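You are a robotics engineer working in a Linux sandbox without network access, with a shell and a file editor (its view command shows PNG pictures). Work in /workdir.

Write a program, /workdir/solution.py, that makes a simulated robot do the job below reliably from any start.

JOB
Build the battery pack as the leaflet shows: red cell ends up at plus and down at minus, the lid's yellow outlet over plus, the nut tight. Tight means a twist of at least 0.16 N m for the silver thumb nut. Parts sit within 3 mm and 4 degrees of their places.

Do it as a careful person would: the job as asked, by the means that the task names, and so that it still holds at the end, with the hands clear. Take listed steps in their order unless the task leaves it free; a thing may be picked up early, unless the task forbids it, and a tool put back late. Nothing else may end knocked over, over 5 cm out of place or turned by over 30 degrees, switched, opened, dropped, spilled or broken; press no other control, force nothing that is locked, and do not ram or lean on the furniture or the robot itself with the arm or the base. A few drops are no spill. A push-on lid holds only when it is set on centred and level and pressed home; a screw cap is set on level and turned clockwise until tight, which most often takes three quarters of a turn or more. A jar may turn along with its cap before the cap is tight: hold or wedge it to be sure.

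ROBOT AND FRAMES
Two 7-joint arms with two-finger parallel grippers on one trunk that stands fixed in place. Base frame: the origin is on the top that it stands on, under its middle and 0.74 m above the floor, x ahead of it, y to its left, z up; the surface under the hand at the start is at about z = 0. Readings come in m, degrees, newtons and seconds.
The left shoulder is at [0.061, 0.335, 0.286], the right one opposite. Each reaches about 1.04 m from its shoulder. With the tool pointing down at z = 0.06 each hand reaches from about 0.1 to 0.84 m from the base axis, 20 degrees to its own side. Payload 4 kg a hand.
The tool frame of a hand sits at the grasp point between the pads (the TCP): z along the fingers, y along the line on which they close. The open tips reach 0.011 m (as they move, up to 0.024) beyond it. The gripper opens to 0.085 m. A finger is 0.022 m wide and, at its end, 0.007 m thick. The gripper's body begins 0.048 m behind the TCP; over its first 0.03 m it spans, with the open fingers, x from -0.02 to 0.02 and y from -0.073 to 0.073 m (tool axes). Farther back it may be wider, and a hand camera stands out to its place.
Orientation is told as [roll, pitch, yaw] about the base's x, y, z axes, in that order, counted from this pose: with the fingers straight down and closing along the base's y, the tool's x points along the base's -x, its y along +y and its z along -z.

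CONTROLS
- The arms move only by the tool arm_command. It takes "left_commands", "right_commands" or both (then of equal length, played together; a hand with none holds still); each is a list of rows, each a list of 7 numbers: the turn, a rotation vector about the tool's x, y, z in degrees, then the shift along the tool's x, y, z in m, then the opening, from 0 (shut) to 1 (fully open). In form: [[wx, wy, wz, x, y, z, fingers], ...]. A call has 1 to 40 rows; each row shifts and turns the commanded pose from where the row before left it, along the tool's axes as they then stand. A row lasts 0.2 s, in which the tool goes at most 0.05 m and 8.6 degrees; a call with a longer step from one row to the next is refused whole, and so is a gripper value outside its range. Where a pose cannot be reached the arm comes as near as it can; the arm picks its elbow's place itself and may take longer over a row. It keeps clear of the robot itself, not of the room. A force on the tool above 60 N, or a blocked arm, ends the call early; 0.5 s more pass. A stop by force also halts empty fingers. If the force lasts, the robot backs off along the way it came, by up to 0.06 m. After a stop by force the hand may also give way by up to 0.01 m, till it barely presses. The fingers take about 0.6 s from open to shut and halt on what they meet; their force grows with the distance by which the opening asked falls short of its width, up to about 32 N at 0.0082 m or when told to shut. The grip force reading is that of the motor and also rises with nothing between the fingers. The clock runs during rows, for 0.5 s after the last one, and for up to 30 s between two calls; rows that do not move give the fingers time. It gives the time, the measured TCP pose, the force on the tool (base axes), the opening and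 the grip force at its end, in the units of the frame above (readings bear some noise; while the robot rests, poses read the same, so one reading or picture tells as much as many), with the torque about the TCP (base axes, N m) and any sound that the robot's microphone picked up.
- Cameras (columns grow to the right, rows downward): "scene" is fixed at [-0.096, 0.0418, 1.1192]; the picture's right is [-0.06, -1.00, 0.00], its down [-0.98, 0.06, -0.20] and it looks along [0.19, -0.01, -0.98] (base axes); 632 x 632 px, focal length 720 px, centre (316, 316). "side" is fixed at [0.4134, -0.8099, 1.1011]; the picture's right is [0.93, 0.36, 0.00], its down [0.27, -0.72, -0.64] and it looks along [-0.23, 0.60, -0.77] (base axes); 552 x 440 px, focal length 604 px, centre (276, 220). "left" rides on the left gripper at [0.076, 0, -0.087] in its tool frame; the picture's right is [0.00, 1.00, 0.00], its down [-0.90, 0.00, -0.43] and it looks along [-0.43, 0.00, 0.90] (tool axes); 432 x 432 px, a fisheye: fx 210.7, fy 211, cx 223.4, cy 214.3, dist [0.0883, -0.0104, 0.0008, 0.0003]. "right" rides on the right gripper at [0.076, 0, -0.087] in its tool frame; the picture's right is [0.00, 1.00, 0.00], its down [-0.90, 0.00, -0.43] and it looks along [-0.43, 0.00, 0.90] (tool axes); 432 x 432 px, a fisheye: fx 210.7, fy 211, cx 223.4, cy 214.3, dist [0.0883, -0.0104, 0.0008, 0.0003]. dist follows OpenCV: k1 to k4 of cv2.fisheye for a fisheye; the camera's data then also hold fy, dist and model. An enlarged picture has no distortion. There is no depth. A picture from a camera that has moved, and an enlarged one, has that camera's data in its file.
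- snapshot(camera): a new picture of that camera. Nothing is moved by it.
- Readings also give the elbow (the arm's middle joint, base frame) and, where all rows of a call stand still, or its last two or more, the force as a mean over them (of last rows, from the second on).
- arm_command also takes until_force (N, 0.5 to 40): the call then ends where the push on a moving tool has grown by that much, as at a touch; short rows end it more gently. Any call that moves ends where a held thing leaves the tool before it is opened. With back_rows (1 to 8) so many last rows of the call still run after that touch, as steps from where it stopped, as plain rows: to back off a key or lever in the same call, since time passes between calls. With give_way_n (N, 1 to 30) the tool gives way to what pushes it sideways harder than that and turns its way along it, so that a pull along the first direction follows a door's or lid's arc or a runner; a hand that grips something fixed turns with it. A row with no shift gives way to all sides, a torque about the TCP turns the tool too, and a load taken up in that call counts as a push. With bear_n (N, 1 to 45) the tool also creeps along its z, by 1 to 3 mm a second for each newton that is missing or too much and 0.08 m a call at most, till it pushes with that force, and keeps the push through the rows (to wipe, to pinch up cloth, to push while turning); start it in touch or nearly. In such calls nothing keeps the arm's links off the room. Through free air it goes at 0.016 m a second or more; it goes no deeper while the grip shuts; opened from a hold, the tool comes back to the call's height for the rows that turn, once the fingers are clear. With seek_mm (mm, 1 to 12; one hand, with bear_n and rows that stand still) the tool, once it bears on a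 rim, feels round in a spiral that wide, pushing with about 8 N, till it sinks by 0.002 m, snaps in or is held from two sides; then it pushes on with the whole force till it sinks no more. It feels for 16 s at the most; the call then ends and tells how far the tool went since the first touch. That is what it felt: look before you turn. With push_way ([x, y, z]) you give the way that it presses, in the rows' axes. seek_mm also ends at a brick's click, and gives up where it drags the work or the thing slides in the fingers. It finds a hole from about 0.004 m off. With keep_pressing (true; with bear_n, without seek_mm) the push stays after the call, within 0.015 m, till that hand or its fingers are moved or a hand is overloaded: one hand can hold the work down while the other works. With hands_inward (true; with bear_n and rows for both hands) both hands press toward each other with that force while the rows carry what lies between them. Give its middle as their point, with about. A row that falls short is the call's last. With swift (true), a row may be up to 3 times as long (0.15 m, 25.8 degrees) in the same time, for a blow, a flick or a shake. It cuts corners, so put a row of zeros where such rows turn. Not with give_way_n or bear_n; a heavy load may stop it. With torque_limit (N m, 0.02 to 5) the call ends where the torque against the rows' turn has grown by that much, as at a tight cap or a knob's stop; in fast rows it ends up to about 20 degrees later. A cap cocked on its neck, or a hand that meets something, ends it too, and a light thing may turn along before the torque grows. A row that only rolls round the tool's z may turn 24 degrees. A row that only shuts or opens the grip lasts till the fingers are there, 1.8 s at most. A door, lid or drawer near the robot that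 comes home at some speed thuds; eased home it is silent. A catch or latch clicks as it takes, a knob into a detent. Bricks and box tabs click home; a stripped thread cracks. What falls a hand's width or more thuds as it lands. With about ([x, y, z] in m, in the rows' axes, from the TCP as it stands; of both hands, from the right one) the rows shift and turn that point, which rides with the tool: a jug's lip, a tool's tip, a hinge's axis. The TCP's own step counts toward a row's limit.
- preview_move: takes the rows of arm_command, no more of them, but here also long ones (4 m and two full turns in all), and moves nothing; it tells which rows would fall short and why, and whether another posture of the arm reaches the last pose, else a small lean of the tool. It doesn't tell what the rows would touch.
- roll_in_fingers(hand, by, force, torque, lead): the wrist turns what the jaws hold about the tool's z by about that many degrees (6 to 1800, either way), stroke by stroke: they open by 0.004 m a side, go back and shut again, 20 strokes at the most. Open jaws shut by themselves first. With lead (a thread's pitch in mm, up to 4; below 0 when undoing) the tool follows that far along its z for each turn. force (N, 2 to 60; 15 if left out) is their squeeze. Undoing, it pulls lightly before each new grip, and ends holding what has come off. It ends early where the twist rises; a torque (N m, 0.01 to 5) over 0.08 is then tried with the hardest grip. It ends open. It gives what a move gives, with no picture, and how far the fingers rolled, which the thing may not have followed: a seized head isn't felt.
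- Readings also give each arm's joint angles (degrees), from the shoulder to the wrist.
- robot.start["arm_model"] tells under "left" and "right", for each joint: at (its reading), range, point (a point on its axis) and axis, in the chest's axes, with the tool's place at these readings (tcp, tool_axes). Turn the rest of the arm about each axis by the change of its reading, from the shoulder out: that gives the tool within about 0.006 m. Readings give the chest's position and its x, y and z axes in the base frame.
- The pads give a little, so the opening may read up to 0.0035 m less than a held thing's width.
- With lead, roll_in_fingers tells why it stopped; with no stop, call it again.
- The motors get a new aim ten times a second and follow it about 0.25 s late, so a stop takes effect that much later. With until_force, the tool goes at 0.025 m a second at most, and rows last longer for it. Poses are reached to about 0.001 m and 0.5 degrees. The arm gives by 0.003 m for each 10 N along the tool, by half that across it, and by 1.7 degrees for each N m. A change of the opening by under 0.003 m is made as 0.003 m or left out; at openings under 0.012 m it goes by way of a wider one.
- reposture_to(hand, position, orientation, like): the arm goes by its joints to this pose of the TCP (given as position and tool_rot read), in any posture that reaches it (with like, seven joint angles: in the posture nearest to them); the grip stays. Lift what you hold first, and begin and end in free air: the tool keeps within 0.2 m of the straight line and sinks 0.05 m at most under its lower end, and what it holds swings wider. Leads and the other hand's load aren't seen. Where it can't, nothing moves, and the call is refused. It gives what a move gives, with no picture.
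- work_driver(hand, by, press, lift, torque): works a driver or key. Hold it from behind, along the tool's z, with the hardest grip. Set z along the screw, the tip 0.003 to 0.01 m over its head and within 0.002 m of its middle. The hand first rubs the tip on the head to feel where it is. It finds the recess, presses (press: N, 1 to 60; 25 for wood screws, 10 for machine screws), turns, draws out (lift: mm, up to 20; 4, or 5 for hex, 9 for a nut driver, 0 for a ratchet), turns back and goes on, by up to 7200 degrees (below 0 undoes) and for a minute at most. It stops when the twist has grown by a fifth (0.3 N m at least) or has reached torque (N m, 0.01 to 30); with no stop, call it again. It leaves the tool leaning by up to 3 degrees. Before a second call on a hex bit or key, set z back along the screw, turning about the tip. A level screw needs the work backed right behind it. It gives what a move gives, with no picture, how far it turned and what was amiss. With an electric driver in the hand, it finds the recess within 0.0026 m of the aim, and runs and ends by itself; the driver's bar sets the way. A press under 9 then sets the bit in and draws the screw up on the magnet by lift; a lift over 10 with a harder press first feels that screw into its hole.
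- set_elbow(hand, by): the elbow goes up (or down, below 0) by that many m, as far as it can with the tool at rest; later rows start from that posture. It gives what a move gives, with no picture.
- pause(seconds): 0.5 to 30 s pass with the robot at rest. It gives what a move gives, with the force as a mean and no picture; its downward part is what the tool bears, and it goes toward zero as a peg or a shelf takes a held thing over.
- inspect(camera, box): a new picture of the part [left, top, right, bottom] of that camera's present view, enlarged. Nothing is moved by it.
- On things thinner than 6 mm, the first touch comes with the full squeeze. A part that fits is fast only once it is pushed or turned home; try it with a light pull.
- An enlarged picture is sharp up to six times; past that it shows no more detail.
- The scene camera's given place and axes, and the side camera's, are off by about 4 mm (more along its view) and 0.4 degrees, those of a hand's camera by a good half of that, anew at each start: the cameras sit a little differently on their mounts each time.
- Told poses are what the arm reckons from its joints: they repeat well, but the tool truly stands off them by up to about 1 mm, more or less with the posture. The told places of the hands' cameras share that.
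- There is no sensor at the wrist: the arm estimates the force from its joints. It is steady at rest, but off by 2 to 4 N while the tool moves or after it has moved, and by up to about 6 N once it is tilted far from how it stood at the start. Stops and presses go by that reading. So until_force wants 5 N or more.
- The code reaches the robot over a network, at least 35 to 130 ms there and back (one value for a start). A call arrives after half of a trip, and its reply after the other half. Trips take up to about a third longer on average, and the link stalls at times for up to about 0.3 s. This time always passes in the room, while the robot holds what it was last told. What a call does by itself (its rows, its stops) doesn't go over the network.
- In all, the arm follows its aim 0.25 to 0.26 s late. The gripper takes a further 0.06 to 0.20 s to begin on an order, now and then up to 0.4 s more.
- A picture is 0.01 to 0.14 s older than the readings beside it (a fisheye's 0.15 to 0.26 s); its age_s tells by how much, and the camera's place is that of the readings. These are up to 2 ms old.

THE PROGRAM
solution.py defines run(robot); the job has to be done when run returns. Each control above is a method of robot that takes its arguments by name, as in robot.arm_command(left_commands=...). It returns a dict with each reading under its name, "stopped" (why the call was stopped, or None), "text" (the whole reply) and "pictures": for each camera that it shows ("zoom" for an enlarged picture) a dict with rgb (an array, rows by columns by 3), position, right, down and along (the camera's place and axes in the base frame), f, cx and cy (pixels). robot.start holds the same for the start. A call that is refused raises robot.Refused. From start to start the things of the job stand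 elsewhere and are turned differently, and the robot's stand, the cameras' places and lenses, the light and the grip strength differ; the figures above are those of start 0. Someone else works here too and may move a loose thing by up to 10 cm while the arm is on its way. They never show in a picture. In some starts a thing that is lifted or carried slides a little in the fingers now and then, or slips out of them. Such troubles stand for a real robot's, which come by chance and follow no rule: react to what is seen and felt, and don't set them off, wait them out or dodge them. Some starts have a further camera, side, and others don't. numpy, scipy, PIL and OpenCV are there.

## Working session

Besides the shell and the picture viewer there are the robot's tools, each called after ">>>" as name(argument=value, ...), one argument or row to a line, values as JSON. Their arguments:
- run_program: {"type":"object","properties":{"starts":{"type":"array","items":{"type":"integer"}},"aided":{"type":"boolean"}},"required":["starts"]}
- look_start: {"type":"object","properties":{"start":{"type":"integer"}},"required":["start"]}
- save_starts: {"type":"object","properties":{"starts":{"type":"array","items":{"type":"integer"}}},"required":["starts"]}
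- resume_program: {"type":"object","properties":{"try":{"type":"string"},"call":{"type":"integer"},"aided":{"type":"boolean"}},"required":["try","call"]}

Start 0 reads:
time: 0.0
left_position: [0.5388, 0.4651, 0.2885]
left_tool_rot: [0.0, 0.0, 0.0]
left_wrist_force: [0.0, 0.0, 0.0]
left_wrist_torque: [0.0, 0.0, 0.0]
left_grip_width: 0.0853
left_grasp_force: 0.1
left_joint angles: [14.9, 33.3, 54.8, 76.2, -26.8, 83.8, -141.9]
left_elbow: [0.289, 0.2769, 0.6351]
right_position: [0.3767, 0.0026, 0.3199]
right_tool_rot: [0.0, -0.1, 0.0]
right_wrist_force: [0.0, 0.0, 0.0]
right_wrist_torque: [0.0, 0.0, 0.0]
right_grip_width: 0.0853
right_grasp_force: 0.0
right_joint angles: [47.3, 20.6, 1.6, 78.5, -0.5, 80.8, 134.2]
right_elbow: [0.165, -0.224, 0.6801]
chest position: [-0.0, 0.0, 0.2856]
chest axes: [[1.0, 0.0, 0.0], [0.0, 1.0, 0.0], [0.0, 0.0, 1.0]]
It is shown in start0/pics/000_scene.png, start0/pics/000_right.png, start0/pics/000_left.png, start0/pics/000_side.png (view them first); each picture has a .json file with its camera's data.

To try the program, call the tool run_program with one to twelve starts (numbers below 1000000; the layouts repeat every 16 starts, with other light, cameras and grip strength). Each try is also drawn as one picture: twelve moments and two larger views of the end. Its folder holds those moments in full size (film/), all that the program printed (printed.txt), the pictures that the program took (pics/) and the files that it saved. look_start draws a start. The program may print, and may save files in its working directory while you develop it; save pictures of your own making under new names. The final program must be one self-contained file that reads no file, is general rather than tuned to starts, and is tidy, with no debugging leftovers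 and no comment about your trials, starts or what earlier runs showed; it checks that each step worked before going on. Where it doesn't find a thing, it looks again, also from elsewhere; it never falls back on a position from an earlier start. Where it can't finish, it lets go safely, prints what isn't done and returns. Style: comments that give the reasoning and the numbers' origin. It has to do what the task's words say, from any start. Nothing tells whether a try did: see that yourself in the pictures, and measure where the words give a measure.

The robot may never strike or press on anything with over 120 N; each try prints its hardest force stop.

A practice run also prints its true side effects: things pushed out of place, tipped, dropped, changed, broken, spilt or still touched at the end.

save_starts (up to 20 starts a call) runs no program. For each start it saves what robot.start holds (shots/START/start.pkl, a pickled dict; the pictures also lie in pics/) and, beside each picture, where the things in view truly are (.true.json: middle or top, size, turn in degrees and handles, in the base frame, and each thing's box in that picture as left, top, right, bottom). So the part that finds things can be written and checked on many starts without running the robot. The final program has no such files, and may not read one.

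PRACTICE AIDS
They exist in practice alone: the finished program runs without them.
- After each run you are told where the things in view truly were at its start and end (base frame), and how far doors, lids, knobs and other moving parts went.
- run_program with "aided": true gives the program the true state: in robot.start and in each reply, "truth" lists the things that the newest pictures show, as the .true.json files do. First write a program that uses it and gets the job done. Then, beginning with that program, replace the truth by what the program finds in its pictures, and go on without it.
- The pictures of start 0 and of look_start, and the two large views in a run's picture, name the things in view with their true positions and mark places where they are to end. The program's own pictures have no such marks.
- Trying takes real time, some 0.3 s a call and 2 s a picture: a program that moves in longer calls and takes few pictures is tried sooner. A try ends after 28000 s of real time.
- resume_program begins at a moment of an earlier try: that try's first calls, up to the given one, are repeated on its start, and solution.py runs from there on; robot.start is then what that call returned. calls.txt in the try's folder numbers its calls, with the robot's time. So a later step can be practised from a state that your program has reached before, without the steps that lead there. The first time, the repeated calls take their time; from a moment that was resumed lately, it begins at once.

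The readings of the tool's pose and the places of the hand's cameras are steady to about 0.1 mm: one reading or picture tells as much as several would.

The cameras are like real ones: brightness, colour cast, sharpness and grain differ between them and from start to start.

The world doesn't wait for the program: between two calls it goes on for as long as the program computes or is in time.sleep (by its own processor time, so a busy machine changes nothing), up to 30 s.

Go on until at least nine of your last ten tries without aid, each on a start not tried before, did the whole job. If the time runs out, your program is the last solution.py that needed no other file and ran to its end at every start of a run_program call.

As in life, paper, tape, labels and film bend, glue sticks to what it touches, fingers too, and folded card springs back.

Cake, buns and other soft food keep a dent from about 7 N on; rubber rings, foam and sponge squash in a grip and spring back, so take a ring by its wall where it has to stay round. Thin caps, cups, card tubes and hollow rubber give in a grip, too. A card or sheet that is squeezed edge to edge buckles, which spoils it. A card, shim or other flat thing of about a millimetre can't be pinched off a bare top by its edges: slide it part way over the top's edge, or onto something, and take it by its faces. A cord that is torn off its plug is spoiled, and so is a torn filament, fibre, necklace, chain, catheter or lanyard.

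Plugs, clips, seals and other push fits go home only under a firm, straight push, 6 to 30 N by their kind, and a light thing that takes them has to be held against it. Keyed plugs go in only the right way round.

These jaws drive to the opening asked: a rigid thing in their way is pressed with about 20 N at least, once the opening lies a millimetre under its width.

```bash
cd /workdir; ls -laR . | head -50; for f in start0/pics/*.json; do echo $f; cat $f; echo; done; nproc; free -g; python3 -c "import numpy, scipy, cv2, PIL; print(numpy.__version__, scipy.__version__, cv2.__version__, PIL.__version__)"
```

```text
.:
total 16
drwxr-xr-x  4 agent agent 4096 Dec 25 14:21 .
drwxr-xr-x 22 root  root  4096 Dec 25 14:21 ..
drwxr-xr-x  2 agent agent 4096 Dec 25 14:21 pics
drwxr-xr-x  3 agent agent 4096 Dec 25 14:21 start0

./pics:
total 8
drwxr-xr-x 2 agent agent 4096 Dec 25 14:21 .
drwxr-xr-x 4 agent agent 4096 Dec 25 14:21 ..

./start0:
total 12
drwxr-xr-x 3 agent agent 4096 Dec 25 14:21 .
drwxr-xr-x 4 agent agent 4096 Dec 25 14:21 ..
drwxr-xr-x 2 agent agent 4096 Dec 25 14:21 pics

./start0/pics:
total 1652
drwxr-xr-x 2 agent agent   4096 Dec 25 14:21 .
drwxr-xr-x 3 agent agent   4096 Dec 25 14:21 ..
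-rw-r--r-- 1 agent agent    272 Jan  1  1970 000_left.json
-rw-r--r-- 1 agent agent 261424 Jan  1  1970 000_left.png
-rw-r--r-- 1 agent agent    271 Jan  1  1970 000_right.json
-rw-r--r-- 1 agent agent 280689 Jan  1  1970 000_right.png
-rw-r--r-- 1 agent agent    199 Jan  1  1970 000_scene.json
-rw-r--r-- 1 agent agent 653525 Jan  1  1970 000_scene.png
-rw-r--r-- 1 agent agent    197 Jan  1  1970 000_side.json
-rw-r--r-- 1 agent agent 466737 Jan  1  1970 000_side.png
start0/pics/000_left.json
{"position": [0.4622, 0.4648, 0.3747], "right": [-0.0014, 1.0, -0.0005], "down": [0.9028, 0.0015, 0.4302], "along": [0.4303, 0.0002, -0.9028], "f": 210.7, "cx": 223.4, "cy": 214.3, "fy": 211.0, "dist": [0.0883, -0.0104, 0.0008, 0.0003], "model": "fisheye", "age_s": 0.205}
start0/pics/000_right.json
{"position": [0.3009, 0.0029, 0.4071], "right": [-0.0001, 1.0, -0.0004], "down": [0.902, 0.0003, 0.4316], "along": [0.4316, -0.0003, -0.902], "f": 210.7, "cx": 223.4, "cy": 214.3, "fy": 211.0, "dist": [0.0883, -0.0104, 0.0008, 0.0003], "model": "fisheye", "age_s": 0.211}
start0/pics/000_scene.json
{"position": [-0.096, 0.0418, 1.1192], "right": [-0.0574, -0.9984, 0.0], "down": [-0.9791, 0.0563, -0.1953], "along": [0.1949, -0.0112, -0.9808], "f": 719.6, "cx": 316.0, "cy": 316.0, "age_s": 0.025}
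start0/pics/000_side.json
{"position": [0.4134, -0.8099, 1.1011], "right": [0.9348, 0.3551, 0.0], "down": [0.2726, -0.7177, -0.6408], "along": [-0.2275, 0.599, -0.7677], "f": 604.4, "cx": 276.0, "cy": 220.0, "age_s": 0.029}
2
               total        used        free      shared  buff/cache   available
Mem:               3           0           3           0           0           3
Swap:              0           0           0
2.3.5 1.16.1 4.12.0 12.3.0
```

View /workdir/start0/pics/000_scene.png

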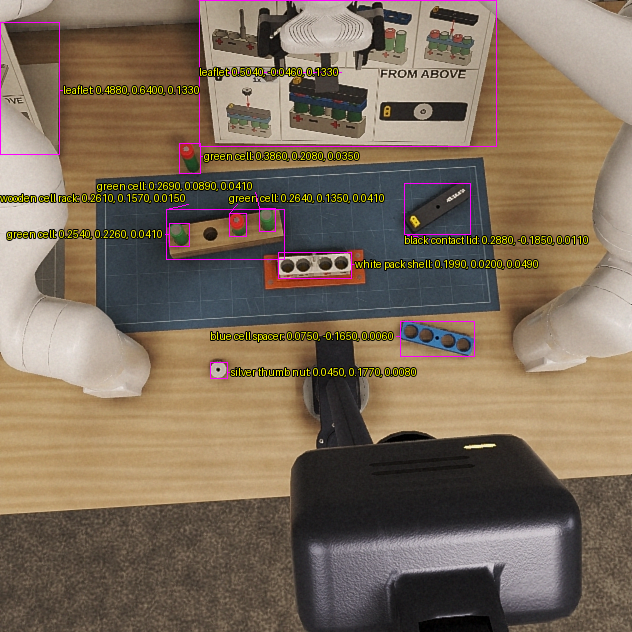

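View /workdir/start0/pics/000_right.png

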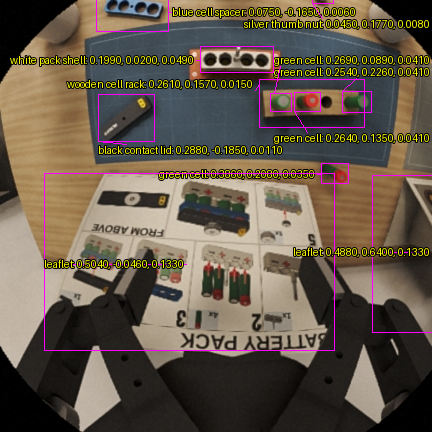

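View /workdir/start0/pics/000_left.png

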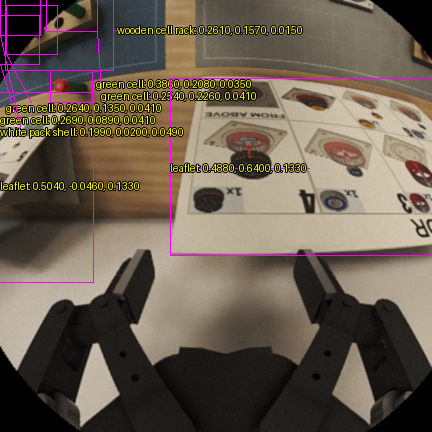

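View /workdir/start0/pics/000_side.png

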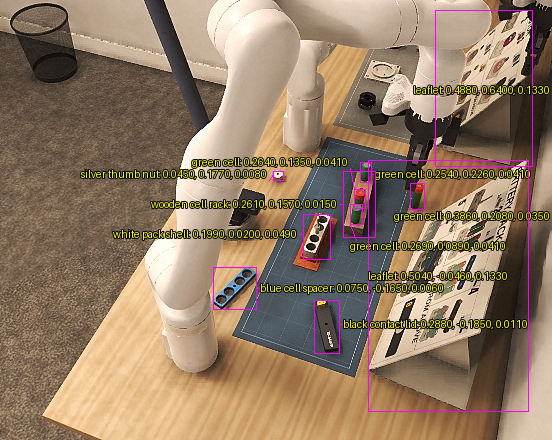

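>>> save_starts(
  starts=[0,1,2,3,4,5,6,7,8,9,10,11,12,13,14,15],
)

```text
shots/0: start.pkl, pics/000_scene.true.json, pics/000_right.true.json, pics/000_left.true.json, pics/000_side.true.json
shots/1: start.pkl, 
shots/2: start.pkl, pics/000_scene.true.json, pics/000_right.true.json, pics/000_left.true.json, pics/000_side.true.json
shots/3: start.pkl, 
shots/4: start.pkl, pics/000_scene.true.json, pics/000_right.true.json, pics/000_left.true.json, pics/000_side.true.json
shots/5: start.pkl, pics/000_scene.true.json, pics/000_right.true.json, pics/000_left.true.json, pics/000_side.true.json
shots/6: start.pkl, pics/000_scene.true.json, pics/000_right.true.json, pics/000_left.true.json, pics/000_side.true.json
shots/7: start.pkl, pics/000_scene.true.json, pics/000_right.true.json, pics/000_left.true.json, pics/000_side.true.json
shots/8: start.pkl, pics/000_scene.true.json, pics/000_right.true.json, pics/000_left.true.json, pics/000_side.true.json
shots/9: start.pkl, 
shots/10: start.pkl, 
shots/11: start.pkl, pics/000_scene.true.json, pics/000_right.true.json, pics/000_left.true.json, pics/000_side.true.json
shots/12: start.pkl, pics/000_scene.true.json, pics/000_right.true.json, pics/000_left.true.json, pics/000_side.true.json
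shots/13: start.pkl, pics/000_scene.true.json, pics/000_right.true.json, pics/000_left.true.json, pics/000_side.true.json
shots/14: start.pkl, pics/000_scene.true.json, pics/000_right.true.json, pics/000_left.true.json, pics/000_side.true.json
shots/15: start.pkl, 
```

```bash
cd /workdir; ls -R shots | head -60; cat shots/0/pics/000_scene.true.json; echo; python3 -c "
import pickle
d=pickle.load(open('shots/0/start.pkl','rb'))
for k,v in d.items():
    if k=='pictures':
        for c,p in v.items(): print(c,{a:(b if a!='rgb' else b.shape) for a,b in p.items()})
    else: print(k,':',v)
"; ls -R shots/1
```

```text
shots:
0
1
10
11
12
13
14
15
2
3
4
5
6
7
8
9

shots/0:
pics
start.pkl

shots/0/pics:
000_left.json
000_left.png
000_left.true.json
000_right.json
000_right.png
000_right.true.json
000_scene.json
000_scene.png
000_scene.true.json
000_side.json
000_side.png
000_side.true.json

shots/1:
pics
start.pkl

shots/1/pics:
000_left.json
000_left.png
000_right.json
000_right.png
000_scene.json
000_scene.png
000_side.json
000_side.png

shots/10:
pics
start.pkl

shots/10/pics:
000_left.json
000_left.png
000_right.json
000_right.png
000_scene.json
{"time_s": 0.0, "things": [{"name": "green cell", "centre": [0.386, 0.208, 0.035], "size": [0.021, 0.021, 0.07], "yaw": 85.0, "tilt": 0, "foot_top_z": [0.0, 0.07], "box": [179, 143, 200, 173]}, {"name": "green cell", "centre": [0.254, 0.226, 0.041], "size": [0.021, 0.021, 0.07], "yaw": 96.0, "tilt": 180, "foot_top_z": [0.006, 0.076], "box": [169, 223, 189, 246]}, {"name": "green cell", "centre": [0.264, 0.135, 0.041], "size": [0.021, 0.021, 0.07], "yaw": 96.0, "tilt": 0, "foot_top_z": [0.006, 0.076], "box": [229, 213, 246, 236]}, {"name": "green cell", "centre": [0.269, 0.089, 0.041], "size": [0.021, 0.021, 0.07], "yaw": 96.0, "tilt":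 180, "foot_top_z": [0.006, 0.076], "box": [259, 208, 275, 231]}, {"name": "blue cell spacer", "centre": [0.075, -0.165, 0.006], "size": [0.113, 0.028, 0.011], "yaw": -108.0, "tilt": 0, "foot_top_z": [0.0, 0.011], "box": [400, 321, 474, 356]}, {"name": "black contact lid", "centre": [0.288, -0.185, 0.011], "size": [0.113, 0.028, 0.022], "yaw": -60.0, "tilt": 0, "foot_top_z": [0.0, 0.022], "box": [404, 183, 470, 234]}, {"name": "silver thumb nut", "centre": [0.045, 0.177, 0.008], "size": [0.025, 0.025, 0.016], "yaw": -47.0, "tilt": 0, "foot_top_z": [0.0, 0.016], "box": [210, 362, 227, 378]}, {"name": "leaflet", "centre": [0.504, -0.046, 0.133], "size": [0.42, 0.193, 0.265], "yaw": -94.0, "tilt": 0, "foot_top_z": [0.0, 0.265], "box": [199, 0, 496, 146]}, {"name": "leaflet", "centre": [0.488, 0.64, 0.133], "size": [0.42, 0.193, 0.265], "yaw": -90.0, "tilt": 0, "foot_top_z": [0.0, 0.265], "box": [0, 22, 59, 154]}, {"name": "white pack shell", "centre": [0.199, 0.02, 0.049], "size": [0.113, 0.028, 0.09], "yaw": -90.0, "tilt": 0, "foot_top_z": [0.004, 0.094], "box": [278, 252, 351, 278]}, {"name": "wooden cell rack", "centre": [0.261, 0.157, 0.015], "size": [0.18, 0.044, 0.03], "yaw": -84.0, "tilt": 0, "foot_top_z": [0.0, 0.03], "box": [166, 209, 284, 259]}]}
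stopped : None
text : time: 0.0
left_position: [0.5388, 0.4651, 0.2885]
left_tool_rot: [0.0, 0.0, 0.0]
left_wrist_force: [0.0, 0.0, 0.0]
left_wrist_torque: [0.0, 0.0, 0.0]
left_grip_width: 0.0853
left_grasp_force: 0.1
left_joint angles: [14.9, 33.3, 54.8, 76.2, -26.8, 83.8, -141.9]
left_elbow: [0.289, 0.2769, 0.6351]
right_position: [0.3767, 0.0026, 0.3199]
right_tool_rot: [0.0, -0.1, 0.0]
right_wrist_force: [0.0, 0.0, 0.0]
right_wrist_torque: [0.0, 0.0, 0.0]
right_grip_width: 0.0853
right_grasp_force: 0.0
right_joint angles: [47.3, 20.6, 1.6, 78.5, -0.5, 80.8, 134.2]
right_elbow: [0.165, -0.224, 0.6801]
chest position: [-0.0, 0.0, 0.2856]
chest axes: [[1.0, 0.0, 0.0], [0.0, 1.0, 0.0], [0.0, 0.0, 1.0]]
time : 0.0
left_position : [0.5388, 0.4651, 0.2885]
left_tool_rot : [0.0, 0.0, 0.0]
left_wrist_force : [0.0, 0.0, 0.0]
left_wrist_torque : [0.0, 0.0, 0.0]
left_grip_width : 0.0853
left_grasp_force : 0.1
left_joint angles : [14.9, 33.3, 54.8, 76.2, -26.8, 83.8, -141.9]
left_elbow : [0.289, 0.2769, 0.6351]
right_position : [0.3767, 0.0026, 0.3199]
right_tool_rot : [0.0, -0.1, 0.0]
right_wrist_force : [0.0, 0.0, 0.0]
right_wrist_torque : [0.0, 0.0, 0.0]
right_grip_width : 0.0853
right_grasp_force : 0.0
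right_joint angles : [47.3, 20.6, 1.6, 78.5, -0.5, 80.8, 134.2]
right_elbow : [0.165, -0.224, 0.6801]
chest position : [-0.0, 0.0, 0.2856]
chest axes : [[1.0, 0.0, 0.0], [0.0, 1.0, 0.0], [0.0, 0.0, 1.0]]
scene {'position': array([-0.096 ,  0.0418,  1.1192]), 'right': array([-0.0574, -0.9984,  0.    ]), 'down': array([-0.9791,  0.0563, -0.1953]), 'along': array([ 0.1949, -0.0112, -0.9808]), 'f': 719.6, 'cx': 316.0, 'cy': 316.0, 'age_s': 0.025, 'rgb': (632, 632, 3)}
right {'position': array([0.3009, 0.0029, 0.4071]), 'right': array([-1.e-04,  1.e+00, -4.e-04]), 'down': array([9.020e-01, 3.000e-04, 4.316e-01]), 'along': array([ 4.316e-01, -3.000e-04, -9.020e-01]), 'f': 210.7, 'cx': 223.4, 'cy': 214.3, 'fy': 211.0, 'dist': array([ 0.0883, -0.0104,  0.0008,  0.0003]), 'model': 'fisheye', 'age_s': 0.211, 'rgb': (432, 432, 3)}
left {'position': array([0.4622, 0.4648, 0.3747]), 'right': array([-1.4e-03,  1.0e+00, -5.0e-04]), 'down': array([0.9028, 0.0015, 0.4302]), 'along': array([ 4.303e-01,  2.000e-04, -9.028e-01]), 'f': 210.7, 'cx': 223.4, 'cy': 214.3, 'fy': 211.0, 'dist': array([ 0.0883, -0.0104,  0.0008,  0.0003]), 'model': 'fisheye', 'age_s': 0.205, 'rgb': (432, 432, 3)}
side {'position': array([ 0.4134, -0.8099,  1.1011]), 'right': array([0.9348, 0.3551, 0.    ]), 'down': array([ 0.2726, -0.7177, -0.6408]), 'along': array([-0.2275,  0.599 , -0.7677]), 'f': 604.4, 'cx': 276.0, 'cy': 220.0, 'age_s': 0.029, 'rgb': (440, 552, 3)}
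arm_model : {'left': {'at': [14.91, 33.28, 54.84, 76.23, -26.82, 83.83, -141.93], 'range': [[-175.0, 175.0], [-126.0, 126.0], [-175.0, 175.0], [2.0, 145.0], [-175.0, 175.0], [-117.0, 117.0], [-175.0, 175.0]], 'point': [[0.06, 0.33, -0.1283], [0.0614, 0.3352, 0.0], [0.1746, 0.3116, 0.1759], [0.2894, 0.2773, 0.3489], [0.4558, 0.4004, 0.3236], [0.5387, 0.4653, 0.3121], [0.5388, 0.4651, 0.1447]], 'axis': [[0.0, 0.0, -1.0], [0.2573, 0.9663, 0.0], [0.5303, -0.1412, 0.836], [-0.5122, 0.7323, 0.4487], [0.7824, 0.6133, -0.1079], [-0.6169, 0.787, 0.0002], [-0.0004, -0.0001, -1.0]], 'slides': [False, False, False, False, False, False, False], 'tcp': [0.5387, 0.4651, 0.0026], 'tool_axes': [[-1.0, -0.0004, 0.0004], [-0.0004, 1.0, -0.0001], [-0.0004, -0.0001, -1.0]]}, 'right': {'at': [47.31, 20.65, 1.56, 78.53, -0.52, 80.78, 134.19], 'range': [[-175.0, 175.0], [-126.0, 126.0], [-175.0, 175.0], [2.0, 145.0], [-175.0, 175.0], [-117.0, 117.0], [-175.0, 175.0]], 'point': [[0.06, -0.33, -0.1283], [0.064, -0.3336, 0.0], [0.1189, -0.2834, 0.1969], [0.1646, -0.2245, 0.3937], [0.3036, -0.0726, 0.3605], [0.3765, 0.0024, 0.3436], [0.3765, 0.0026, 0.1761]], 'axis': [[0.0, 0.0, 1.0], [-0.735, 0.678, 0.0], [-0.2391, -0.2592, -0.9358], [-0.7175, 0.6965, -0.0096], [-0.6888, -0.7073, 0.1592], [-0.7165, 0.6976, -0.0006], [-0.0011, -0.0003, 1.0]], 'slides': [False, False, False, False, False, False, False], 'tcp': [0.3767, 0.0026, 0.0341], 'tool_axes': [[-1.0, 0.0007, -0.0011], [0.0007, 1.0, 0.0003], [0.0011, 0.0003, -1.0]]}}
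shots/1:
pics
start.pkl

shots/1/pics:
000_left.json
000_left.png
000_right.json
000_right.png
000_scene.json
000_scene.png
000_side.json
000_side.png
```

```bash
cd /workdir; mkdir -p dev view; cat > dev/sheet.py <<'E'
import sys, cv2, numpy as np
def sheet(files, out, cols=4, size=None, labels=None):
    ims=[]
    for i,f in enumerate(files):
        im=cv2.imread(f) if isinstance(f,str) else f
        if size: im=cv2.resize(im,size,interpolation=cv2.INTER_AREA if size[0]<im.shape[1] else cv2.INTER_CUBIC)
        im=im.copy()
        if labels: cv2.putText(im,str(labels[i]),(5,18),cv2.FONT_HERSHEY_SIMPLEX,0.6,(0,255,255),2)
        ims.append(im)
    h=max(i.shape[0] for i in ims); w=max(i.shape[1] for i in ims)
    rows=(len(ims)+cols-1)//cols
    S=np.zeros((rows*h,cols*w,3),np.uint8)
    for k,im in enumerate(ims):
        r,c=divmod(k,cols); S[r*h:r*h+im.shape[0],c*w:c*w+im.shape[1]]=im
    cv2.imwrite(out,S)
E
python3 -c "
import sys; sys.path.insert(0,'dev')
from sheet import *
for a in (0,8):
  sheet([cv2.imread(f'shots/{i}/pics/000_scene.png')[:480] for i in range(a,a+8)],f'view/scene{a}.png',3,None,list(range(a,a+8)))
"
python3 -c "
import json,glob,pickle
for i in range(16):
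    d=pickle.load(open(f'shots/{i}/start.pkl','rb'))
    print(i, d['left_position'], d['right_position'], d['chest position'], list(d['pictures']), d['pictures']['scene']['position'], d['pictures']['scene']['f'],d['pictures']['scene']['rgb'].shape, d['pictures']['right']['f'])
    try: t=json.load(open(f'shots/{i}/pics/000_scene.true.json'))
    except: continue
    for x in t['things']: print('    ',x['name'],x['centre'],x['size'],x['yaw'],x['tilt'])
"
```

```text
0 [0.5388, 0.4651, 0.2885] [0.3767, 0.0026, 0.3199] [-0.0, 0.0, 0.2856] ['scene', 'right', 'left', 'side'] [-0.096   0.0418  1.1192] 719.6 (632, 632, 3) 210.7
     green cell [0.386, 0.208, 0.035] [0.021, 0.021, 0.07] 85.0 0
     green cell [0.254, 0.226, 0.041] [0.021, 0.021, 0.07] 96.0 180
     green cell [0.264, 0.135, 0.041] [0.021, 0.021, 0.07] 96.0 0
     green cell [0.269, 0.089, 0.041] [0.021, 0.021, 0.07] 96.0 180
     blue cell spacer [0.075, -0.165, 0.006] [0.113, 0.028, 0.011] -108.0 0
     black contact lid [0.288, -0.185, 0.011] [0.113, 0.028, 0.022] -60.0 0
     silver thumb nut [0.045, 0.177, 0.008] [0.025, 0.025, 0.016] -47.0 0
     leaflet [0.504, -0.046, 0.133] [0.42, 0.193, 0.265] -94.0 0
     leaflet [0.488, 0.64, 0.133] [0.42, 0.193, 0.265] -90.0 0
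     white pack shell [0.199, 0.02, 0.049] [0.113, 0.028, 0.09] -90.0 0
     wooden cell rack [0.261, 0.157, 0.015] [0.18, 0.044, 0.03] -84.0 0
1 [0.4766, 0.2616, 0.2911] [0.4309, -0.1615, 0.3331] [0.0, 0.0001, 0.286] ['scene', 'right', 'left', 'side'] [-0.0082  0.0484  1.0027] 760.6 (632, 632, 3) 210.7
2 [0.4067, 0.2142, 0.3041] [0.4819, -0.2512, 0.2546] [-0.0, 0.0001, 0.2858] ['scene', 'right', 'left', 'side'] [ 0.0161 -0.1137  0.9811] 611.8 (632, 632, 3) 210.7
     green cell [0.405, 0.171, 0.035] [0.021, 0.021, 0.07] -155.0 0
     green cell [0.311, 0.184, 0.041] [0.021, 0.021, 0.07] 89.0 180
     green cell [0.374, 0.115, 0.035] [0.021, 0.021, 0.07] -95.0 0
     green cell [0.309, 0.046, 0.041] [0.021, 0.021, 0.07] 89.0 180
     blue cell spacer [0.163, -0.211, 0.006] [0.113, 0.028, 0.011] -60.0 0
     black contact lid [0.396, -0.216, 0.011] [0.113, 0.028, 0.022] -7.0 0
     silver thumb nut [0.171, 0.001, 0.008] [0.025, 0.025, 0.016] 111.0 0
     leaflet [0.575, -0.004, 0.133] [0.42, 0.193, 0.265] -88.0 0
     wooden cell rack [0.31, 0.115, 0.015] [0.18, 0.044, 0.03] -91.0 0
     white pack shell [0.299, -0.08, 0.049] [0.113, 0.028, 0.09] -90.0 0
     wound stator [0.279, 0.43, 0.016] [0.05, 0.05, 0.031] -90.0 0
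     leaflet [0.587, 0.54, 0.133] [0.42, 0.193, 0.265] -90.0 0
3 [0.3736, -0.0465, 0.3534] [0.418, -0.5682, 0.3472] [0.0001, 0.0002, 0.2858] ['scene', 'right', 'left', 'side'] [ 0.1494 -0.5208  1.1201] 717.8 (632, 632, 3) 210.7
4 [0.4228, 0.1805, 0.2765] [0.4245, -0.1774, 0.3096] [0.0001, -0.0001, 0.286] ['scene', 'right', 'left', 'side'] [-0.0861  0.0637  1.0304] 654.5 (632, 632, 3) 210.7
     green cell [0.36, 0.192, 0.035] [0.021, 0.021, 0.07] 87.0 0
     green cell [0.284, 0.239, 0.041] [0.021, 0.021, 0.07] 90.0 180
     green cell [0.321, 0.021, 0.035] [0.021, 0.021, 0.07] 57.0 0
     green cell [0.284, 0.101, 0.041] [0.021, 0.021, 0.07] 90.0 180
     blue cell spacer [0.112, -0.154, 0.006] [0.113, 0.028, 0.011] -103.0 0
     black contact lid [0.405, -0.234, 0.011] [0.113, 0.028, 0.022] 106.0 0
     silver thumb nut [0.104, 0.027, 0.008] [0.025, 0.025, 0.016] -7.0 0
     leaflet [0.502, 0.066, 0.133] [0.42, 0.193, 0.265] -94.0 0
     wooden cell rack [0.284, 0.17, 0.015] [0.18, 0.044, 0.03] -90.0 0
     white pack shell [0.249, -0.03, 0.049] [0.113, 0.028, 0.09] -90.0 0
     wound stator [0.229, 0.48, 0.016] [0.05, 0.05, 0.031] -90.0 0
5 [0.4724, 0.2682, 0.3039] [0.4251, -0.1756, 0.3416] [-0.0001, -0.0001, 0.2859] ['scene', 'right', 'left', 'side'] [ 0.1062 -0.0403  1.0713] 504.0 (632, 632, 3) 210.7
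     green cell [0.279, 0.223, 0.035] [0.021, 0.021, 0.07] 145.0 0
     green cell [0.374, 0.072, 0.041] [0.021, 0.021, 0.07] 89.0 180
     green cell [0.311, 0.166, 0.035] [0.021, 0.021, 0.07] 104.0 0
     green cell [0.371, -0.066, 0.041] [0.021, 0.021, 0.07] 89.0 180
     blue cell spacer [0.311, -0.299, 0.006] [0.113, 0.028, 0.011] -89.0 0
     black contact lid [0.361, -0.164, 0.011] [0.113, 0.028, 0.022] 72.0 0
     silver thumb nut [0.212, 0.018, 0.008] [0.025, 0.025, 0.016] -73.0 0
     leaflet [0.602, -0.206, 0.133] [0.42, 0.193, 0.265] -84.0 0
     white pack shell [0.299, -0.08, 0.049] [0.113, 0.028, 0.09] -90.0 0
     leaflet [0.588, 0.54, 0.133] [0.42, 0.193, 0.265] -90.0 0
     wooden cell rack [0.373, 0.003, 0.015] [0.18, 0.044, 0.03] -91.0 0
     wound stator [0.279, 0.43, 0.016] [0.05, 0.05, 0.031] -90.0 0
6 [0.3754, -0.0282, 0.2514] [0.1719, -0.6619, 0.3562] [0.0002, 0.0, 0.2857] ['scene', 'right', 'left', 'side'] [ 0.5704 -0.4745  1.0875] 795.1 (632, 632, 3) 210.7
     green cell [0.366, -0.44, 0.041] [0.021, 0.021, 0.07] 105.0 0
     green cell [0.354, -0.395, 0.041] [0.021, 0.021, 0.07] 105.0 180
     green cell [0.37, -0.335, 0.035] [0.021, 0.021, 0.07] -103.0 0
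     green cell [0.39, -0.528, 0.041] [0.021, 0.021, 0.07] 105.0 180
     blue cell spacer [0.338, -0.658, 0.006] [0.113, 0.028, 0.011] -119.0 0
     black contact lid [0.41, -0.834, 0.011] [0.113, 0.028, 0.022] -44.0 0
     silver thumb nut [0.223, -0.387, 0.008] [0.025, 0.025, 0.016] -2.0 0
     leaflet [0.538, 0.09, 0.133] [0.42, 0.193, 0.265] -90.0 0
     wound stator [0.229, -0.02, 0.016] [0.05, 0.05, 0.031] -90.0 0
     white pack shell [0.249, -0.53, 0.049] [0.113, 0.028, 0.09] -90.0 0
     ball bearing [0.324, 0.31, 0.024] [0.022, 0.022, 0.007] -90.0 0
     red motor bell [0.229, 0.3, 0.024] [0.058, 0.058, 0.048] -70.0 0
     wooden cell rack [0.372, -0.462, 0.015] [0.18, 0.044, 0.03] -75.0 0
     gold shaft nut [0.324, 0.36, 0.028] [0.027, 0.027, 0.016] 90.0 0
7 [0.4764, 0.3308, 0.2747] [0.4516, -0.0859, 0.2693] [0.0001, 0.0, 0.2859] ['scene', 'right', 'left', 'side'] [ 0.0129 -0.1724  0.9786] 608.4 (632, 632, 3) 210.7
     green cell [0.19, 0.181, 0.035] [0.021, 0.021, 0.07] 146.0 0
     green cell [0.416, 0.288, 0.041] [0.021, 0.021, 0.07] 64.0 180
     green cell [0.376, 0.206, 0.041] [0.021, 0.021, 0.07] 64.0 0
     green cell [0.355, 0.164, 0.041] [0.021, 0.021, 0.07] 64.0 180
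     blue cell spacer [0.21, -0.113, 0.006] [0.113, 0.028, 0.011] -84.0 0
     black contact lid [0.37, -0.142, 0.011] [0.113, 0.028, 0.022] -9.0 0
     silver thumb nut [0.211, 0.05, 0.008] [0.025, 0.025, 0.016] 2.0 0
     leaflet [0.575, -0.047, 0.133] [0.42, 0.193, 0.265] -90.0 0
     wooden cell rack [0.386, 0.226, 0.015] [0.18, 0.044, 0.03] -116.0 0
     white pack shell [0.299, 0.02, 0.049] [0.113, 0.028, 0.09] -90.0 0
     leaflet [0.587, 0.64, 0.133] [0.42, 0.193, 0.265] -90.0 0
     wound stator [0.279, 0.53, 0.016] [0.05, 0.05, 0.031] -90.0 0
8 [0.4529, -0.0791, 0.3589] [0.4039, -0.5551, 0.3504] [0.0002, 0.0002, 0.286] ['scene', 'right', 'left', 'side'] [-0.1399 -0.6942  1.3345] 825.2 (632, 632, 3) 210.7
     green cell [0.471, -0.35, 0.035] [0.021, 0.021, 0.07] -18.0 0
     green cell [0.334, -0.261, 0.041] [0.021, 0.021, 0.07] 90.0 180
     green cell [0.426, -0.4, 0.035] [0.021, 0.021, 0.07] 128.0 0
     green cell [0.334, -0.399, 0.041] [0.021, 0.021, 0.07] 90.0 180
     blue cell spacer [0.231, -0.709, 0.006] [0.113, 0.028, 0.011] -74.0 0
     black contact lid [0.413, -0.727, 0.011] [0.113, 0.028, 0.022] -149.0 0
     silver thumb nut [0.249, -0.337, 0.008] [0.025, 0.025, 0.016] 29.0 0
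     leaflet [0.611, -0.564, 0.133] [0.42, 0.193, 0.265] -90.0 0
     leaflet [0.588, 0.09, 0.133] [0.42, 0.193, 0.265] -90.0 0
     white pack shell [0.299, -0.53, 0.049] [0.113, 0.028, 0.09] -90.0 0
     wound stator [0.279, -0.02, 0.016] [0.05, 0.05, 0.031] -90.0 0
     wooden cell rack [0.334, -0.33, 0.015] [0.18, 0.044, 0.03] -90.0 0
9 [0.5373, -0.079, 0.3195] [0.4177, -0.5838, 0.2941] [0.0, -0.0001, 0.2858] ['scene', 'right', 'left', 'side'] [ 0.401  -0.2139  1.0499] 797.6 (632, 632, 3) 210.7
10 [0.4454, 0.3103, 0.3022] [0.44, -0.1338, 0.3086] [0.0, 0.0002, 0.2856] ['scene', 'right', 'left', 'side'] [-0.0088  0.2057  1.02  ] 614.8 (632, 632, 3) 210.7
11 [0.4411, 0.1321, 0.3292] [0.4416, -0.3176, 0.2503] [-0.0001, -0.0, 0.2858] ['scene', 'right', 'left', 'side'] [-0.0582 -0.0198  0.9775] 618.2 (632, 632, 3) 210.7
     green cell [0.313, 0.113, 0.035] [0.021, 0.021, 0.07] 171.0 0
     green cell [0.394, 0.216, 0.041] [0.021, 0.021, 0.07] 93.0 180
     green cell [0.172, -0.027, 0.035] [0.021, 0.021, 0.07] -66.0 0
     green cell [0.402, 0.078, 0.041] [0.021, 0.021, 0.07] 93.0 180
     blue cell spacer [0.168, -0.15, 0.006] [0.113, 0.028, 0.011] -101.0 0
     black contact lid [0.41, -0.164, 0.011] [0.113, 0.028, 0.022] -155.0 0
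     silver thumb nut [0.111, 0.006, 0.008] [0.025, 0.025, 0.016] 87.0 0
     wooden cell rack [0.398, 0.147, 0.015] [0.18, 0.044, 0.03] -87.0 0
     leaflet [0.608, -0.011, 0.133] [0.42, 0.193, 0.265] -85.0 0
     white pack shell [0.299, -0.08, 0.049] [0.113, 0.028, 0.09] -90.0 0
12 [0.4309, 0.3315, 0.2607] [0.4464, -0.1081, 0.3129] [-0.0001, 0.0001, 0.2856] ['scene', 'right', 'left', 'side'] [-0.0473  0.2202  1.0062] 617.0 (632, 632, 3) 210.7
     green cell [0.202, 0.23, 0.035] [0.021, 0.021, 0.07] 105.0 0
     green cell [0.326, 0.281, 0.041] [0.021, 0.021, 0.07] 96.0 180
     green cell [0.439, 0.082, 0.035] [0.021, 0.021, 0.07] -34.0 0
     green cell [0.34, 0.144, 0.041] [0.021, 0.021, 0.07] 96.0 180
     blue cell spacer [0.227, -0.155, 0.006] [0.113, 0.028, 0.011] -102.0 0
     black contact lid [0.354, -0.22, 0.011] [0.113, 0.028, 0.022] -88.0 0
     silver thumb nut [0.145, 0.164, 0.008] [0.025, 0.025, 0.016] -12.0 0
     leaflet [0.61, -0.081, 0.133] [0.42, 0.193, 0.265] -88.0 0
     wooden cell rack [0.333, 0.213, 0.015] [0.18, 0.044, 0.03] -84.0 0
     wound stator [0.279, 0.53, 0.016] [0.05, 0.05, 0.031] -90.0 0
     white pack shell [0.299, 0.02, 0.049] [0.113, 0.028, 0.09] -90.0 0
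     leaflet [0.587, 0.64, 0.133] [0.42, 0.193, 0.265] -90.0 0
13 [0.4205, 0.186, 0.3362] [0.441, -0.1318, 0.3381] [-0.0001, 0.0, 0.2858] ['scene', 'right', 'left', 'side'] [-0.0533 -0.0111  1.0034] 622.0 (632, 632, 3) 210.7
     green cell [0.144, 0.108, 0.035] [0.021, 0.021, 0.07] -31.0 0
     green cell [0.325, 0.18, 0.041] [0.021, 0.021, 0.07] 99.0 180
     green cell [0.34, 0.089, 0.041] [0.021, 0.021, 0.07] 99.0 0
     green cell [0.347, 0.044, 0.041] [0.021, 0.021, 0.07] 99.0 180
     blue cell spacer [0.166, -0.164, 0.006] [0.113, 0.028, 0.011] -101.0 0
     black contact lid [0.413, -0.225, 0.011] [0.113, 0.028, 0.022] -68.0 0
     silver thumb nut [0.23, 0.072, 0.008] [0.025, 0.025, 0.016] -132.0 0
     leaflet [0.618, -0.164, 0.133] [0.42, 0.193, 0.265] -95.0 0
     wooden cell rack [0.336, 0.112, 0.015] [0.18, 0.044, 0.03] -81.0 0
     white pack shell [0.299, -0.08, 0.049] [0.113, 0.028, 0.09] -90.0 0
     wound stator [0.279, 0.43, 0.016] [0.05, 0.05, 0.031] -90.0 0
14 [0.5403, -0.0537, 0.3014] [0.4529, -0.528, 0.327] [-0.0002, 0.0, 0.2856] ['scene', 'right', 'left', 'side'] [ 0.1614 -0.689   1.1294] 613.4 (632, 632, 3) 210.7
     green cell [0.298, -0.371, 0.035] [0.021, 0.021, 0.07] -147.0 0
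     green cell [0.242, -0.295, 0.041] [0.021, 0.021, 0.07] 88.0 180
     green cell [0.311, -0.5, 0.035] [0.021, 0.021, 0.07] -155.0 0
     green cell [0.237, -0.433, 0.041] [0.021, 0.021, 0.07] 88.0 180
     blue cell spacer [0.069, -0.738, 0.006] [0.113, 0.028, 0.011] -113.0 0
     black contact lid [0.325, -0.704, 0.011] [0.113, 0.028, 0.022] -73.0 0
     silver thumb nut [0.275, -0.569, 0.008] [0.025, 0.025, 0.016] -132.0 0
     leaflet [0.488, 0.04, 0.133] [0.42, 0.193, 0.265] -90.0 0
     leaflet [0.509, -0.596, 0.133] [0.42, 0.193, 0.265] -92.0 0
     white pack shell [0.199, -0.58, 0.049] [0.113, 0.028, 0.09] -90.0 0
     wooden cell rack [0.24, -0.364, 0.015] [0.18, 0.044, 0.03] -92.0 0
15 [0.5151, 0.2719, 0.2854] [0.4423, -0.1251, 0.3003] [-0.0, -0.0, 0.2859] ['scene', 'right', 'left', 'side'] [0.0082 0.1307 0.9882] 694.6 (632, 632, 3) 210.7
```

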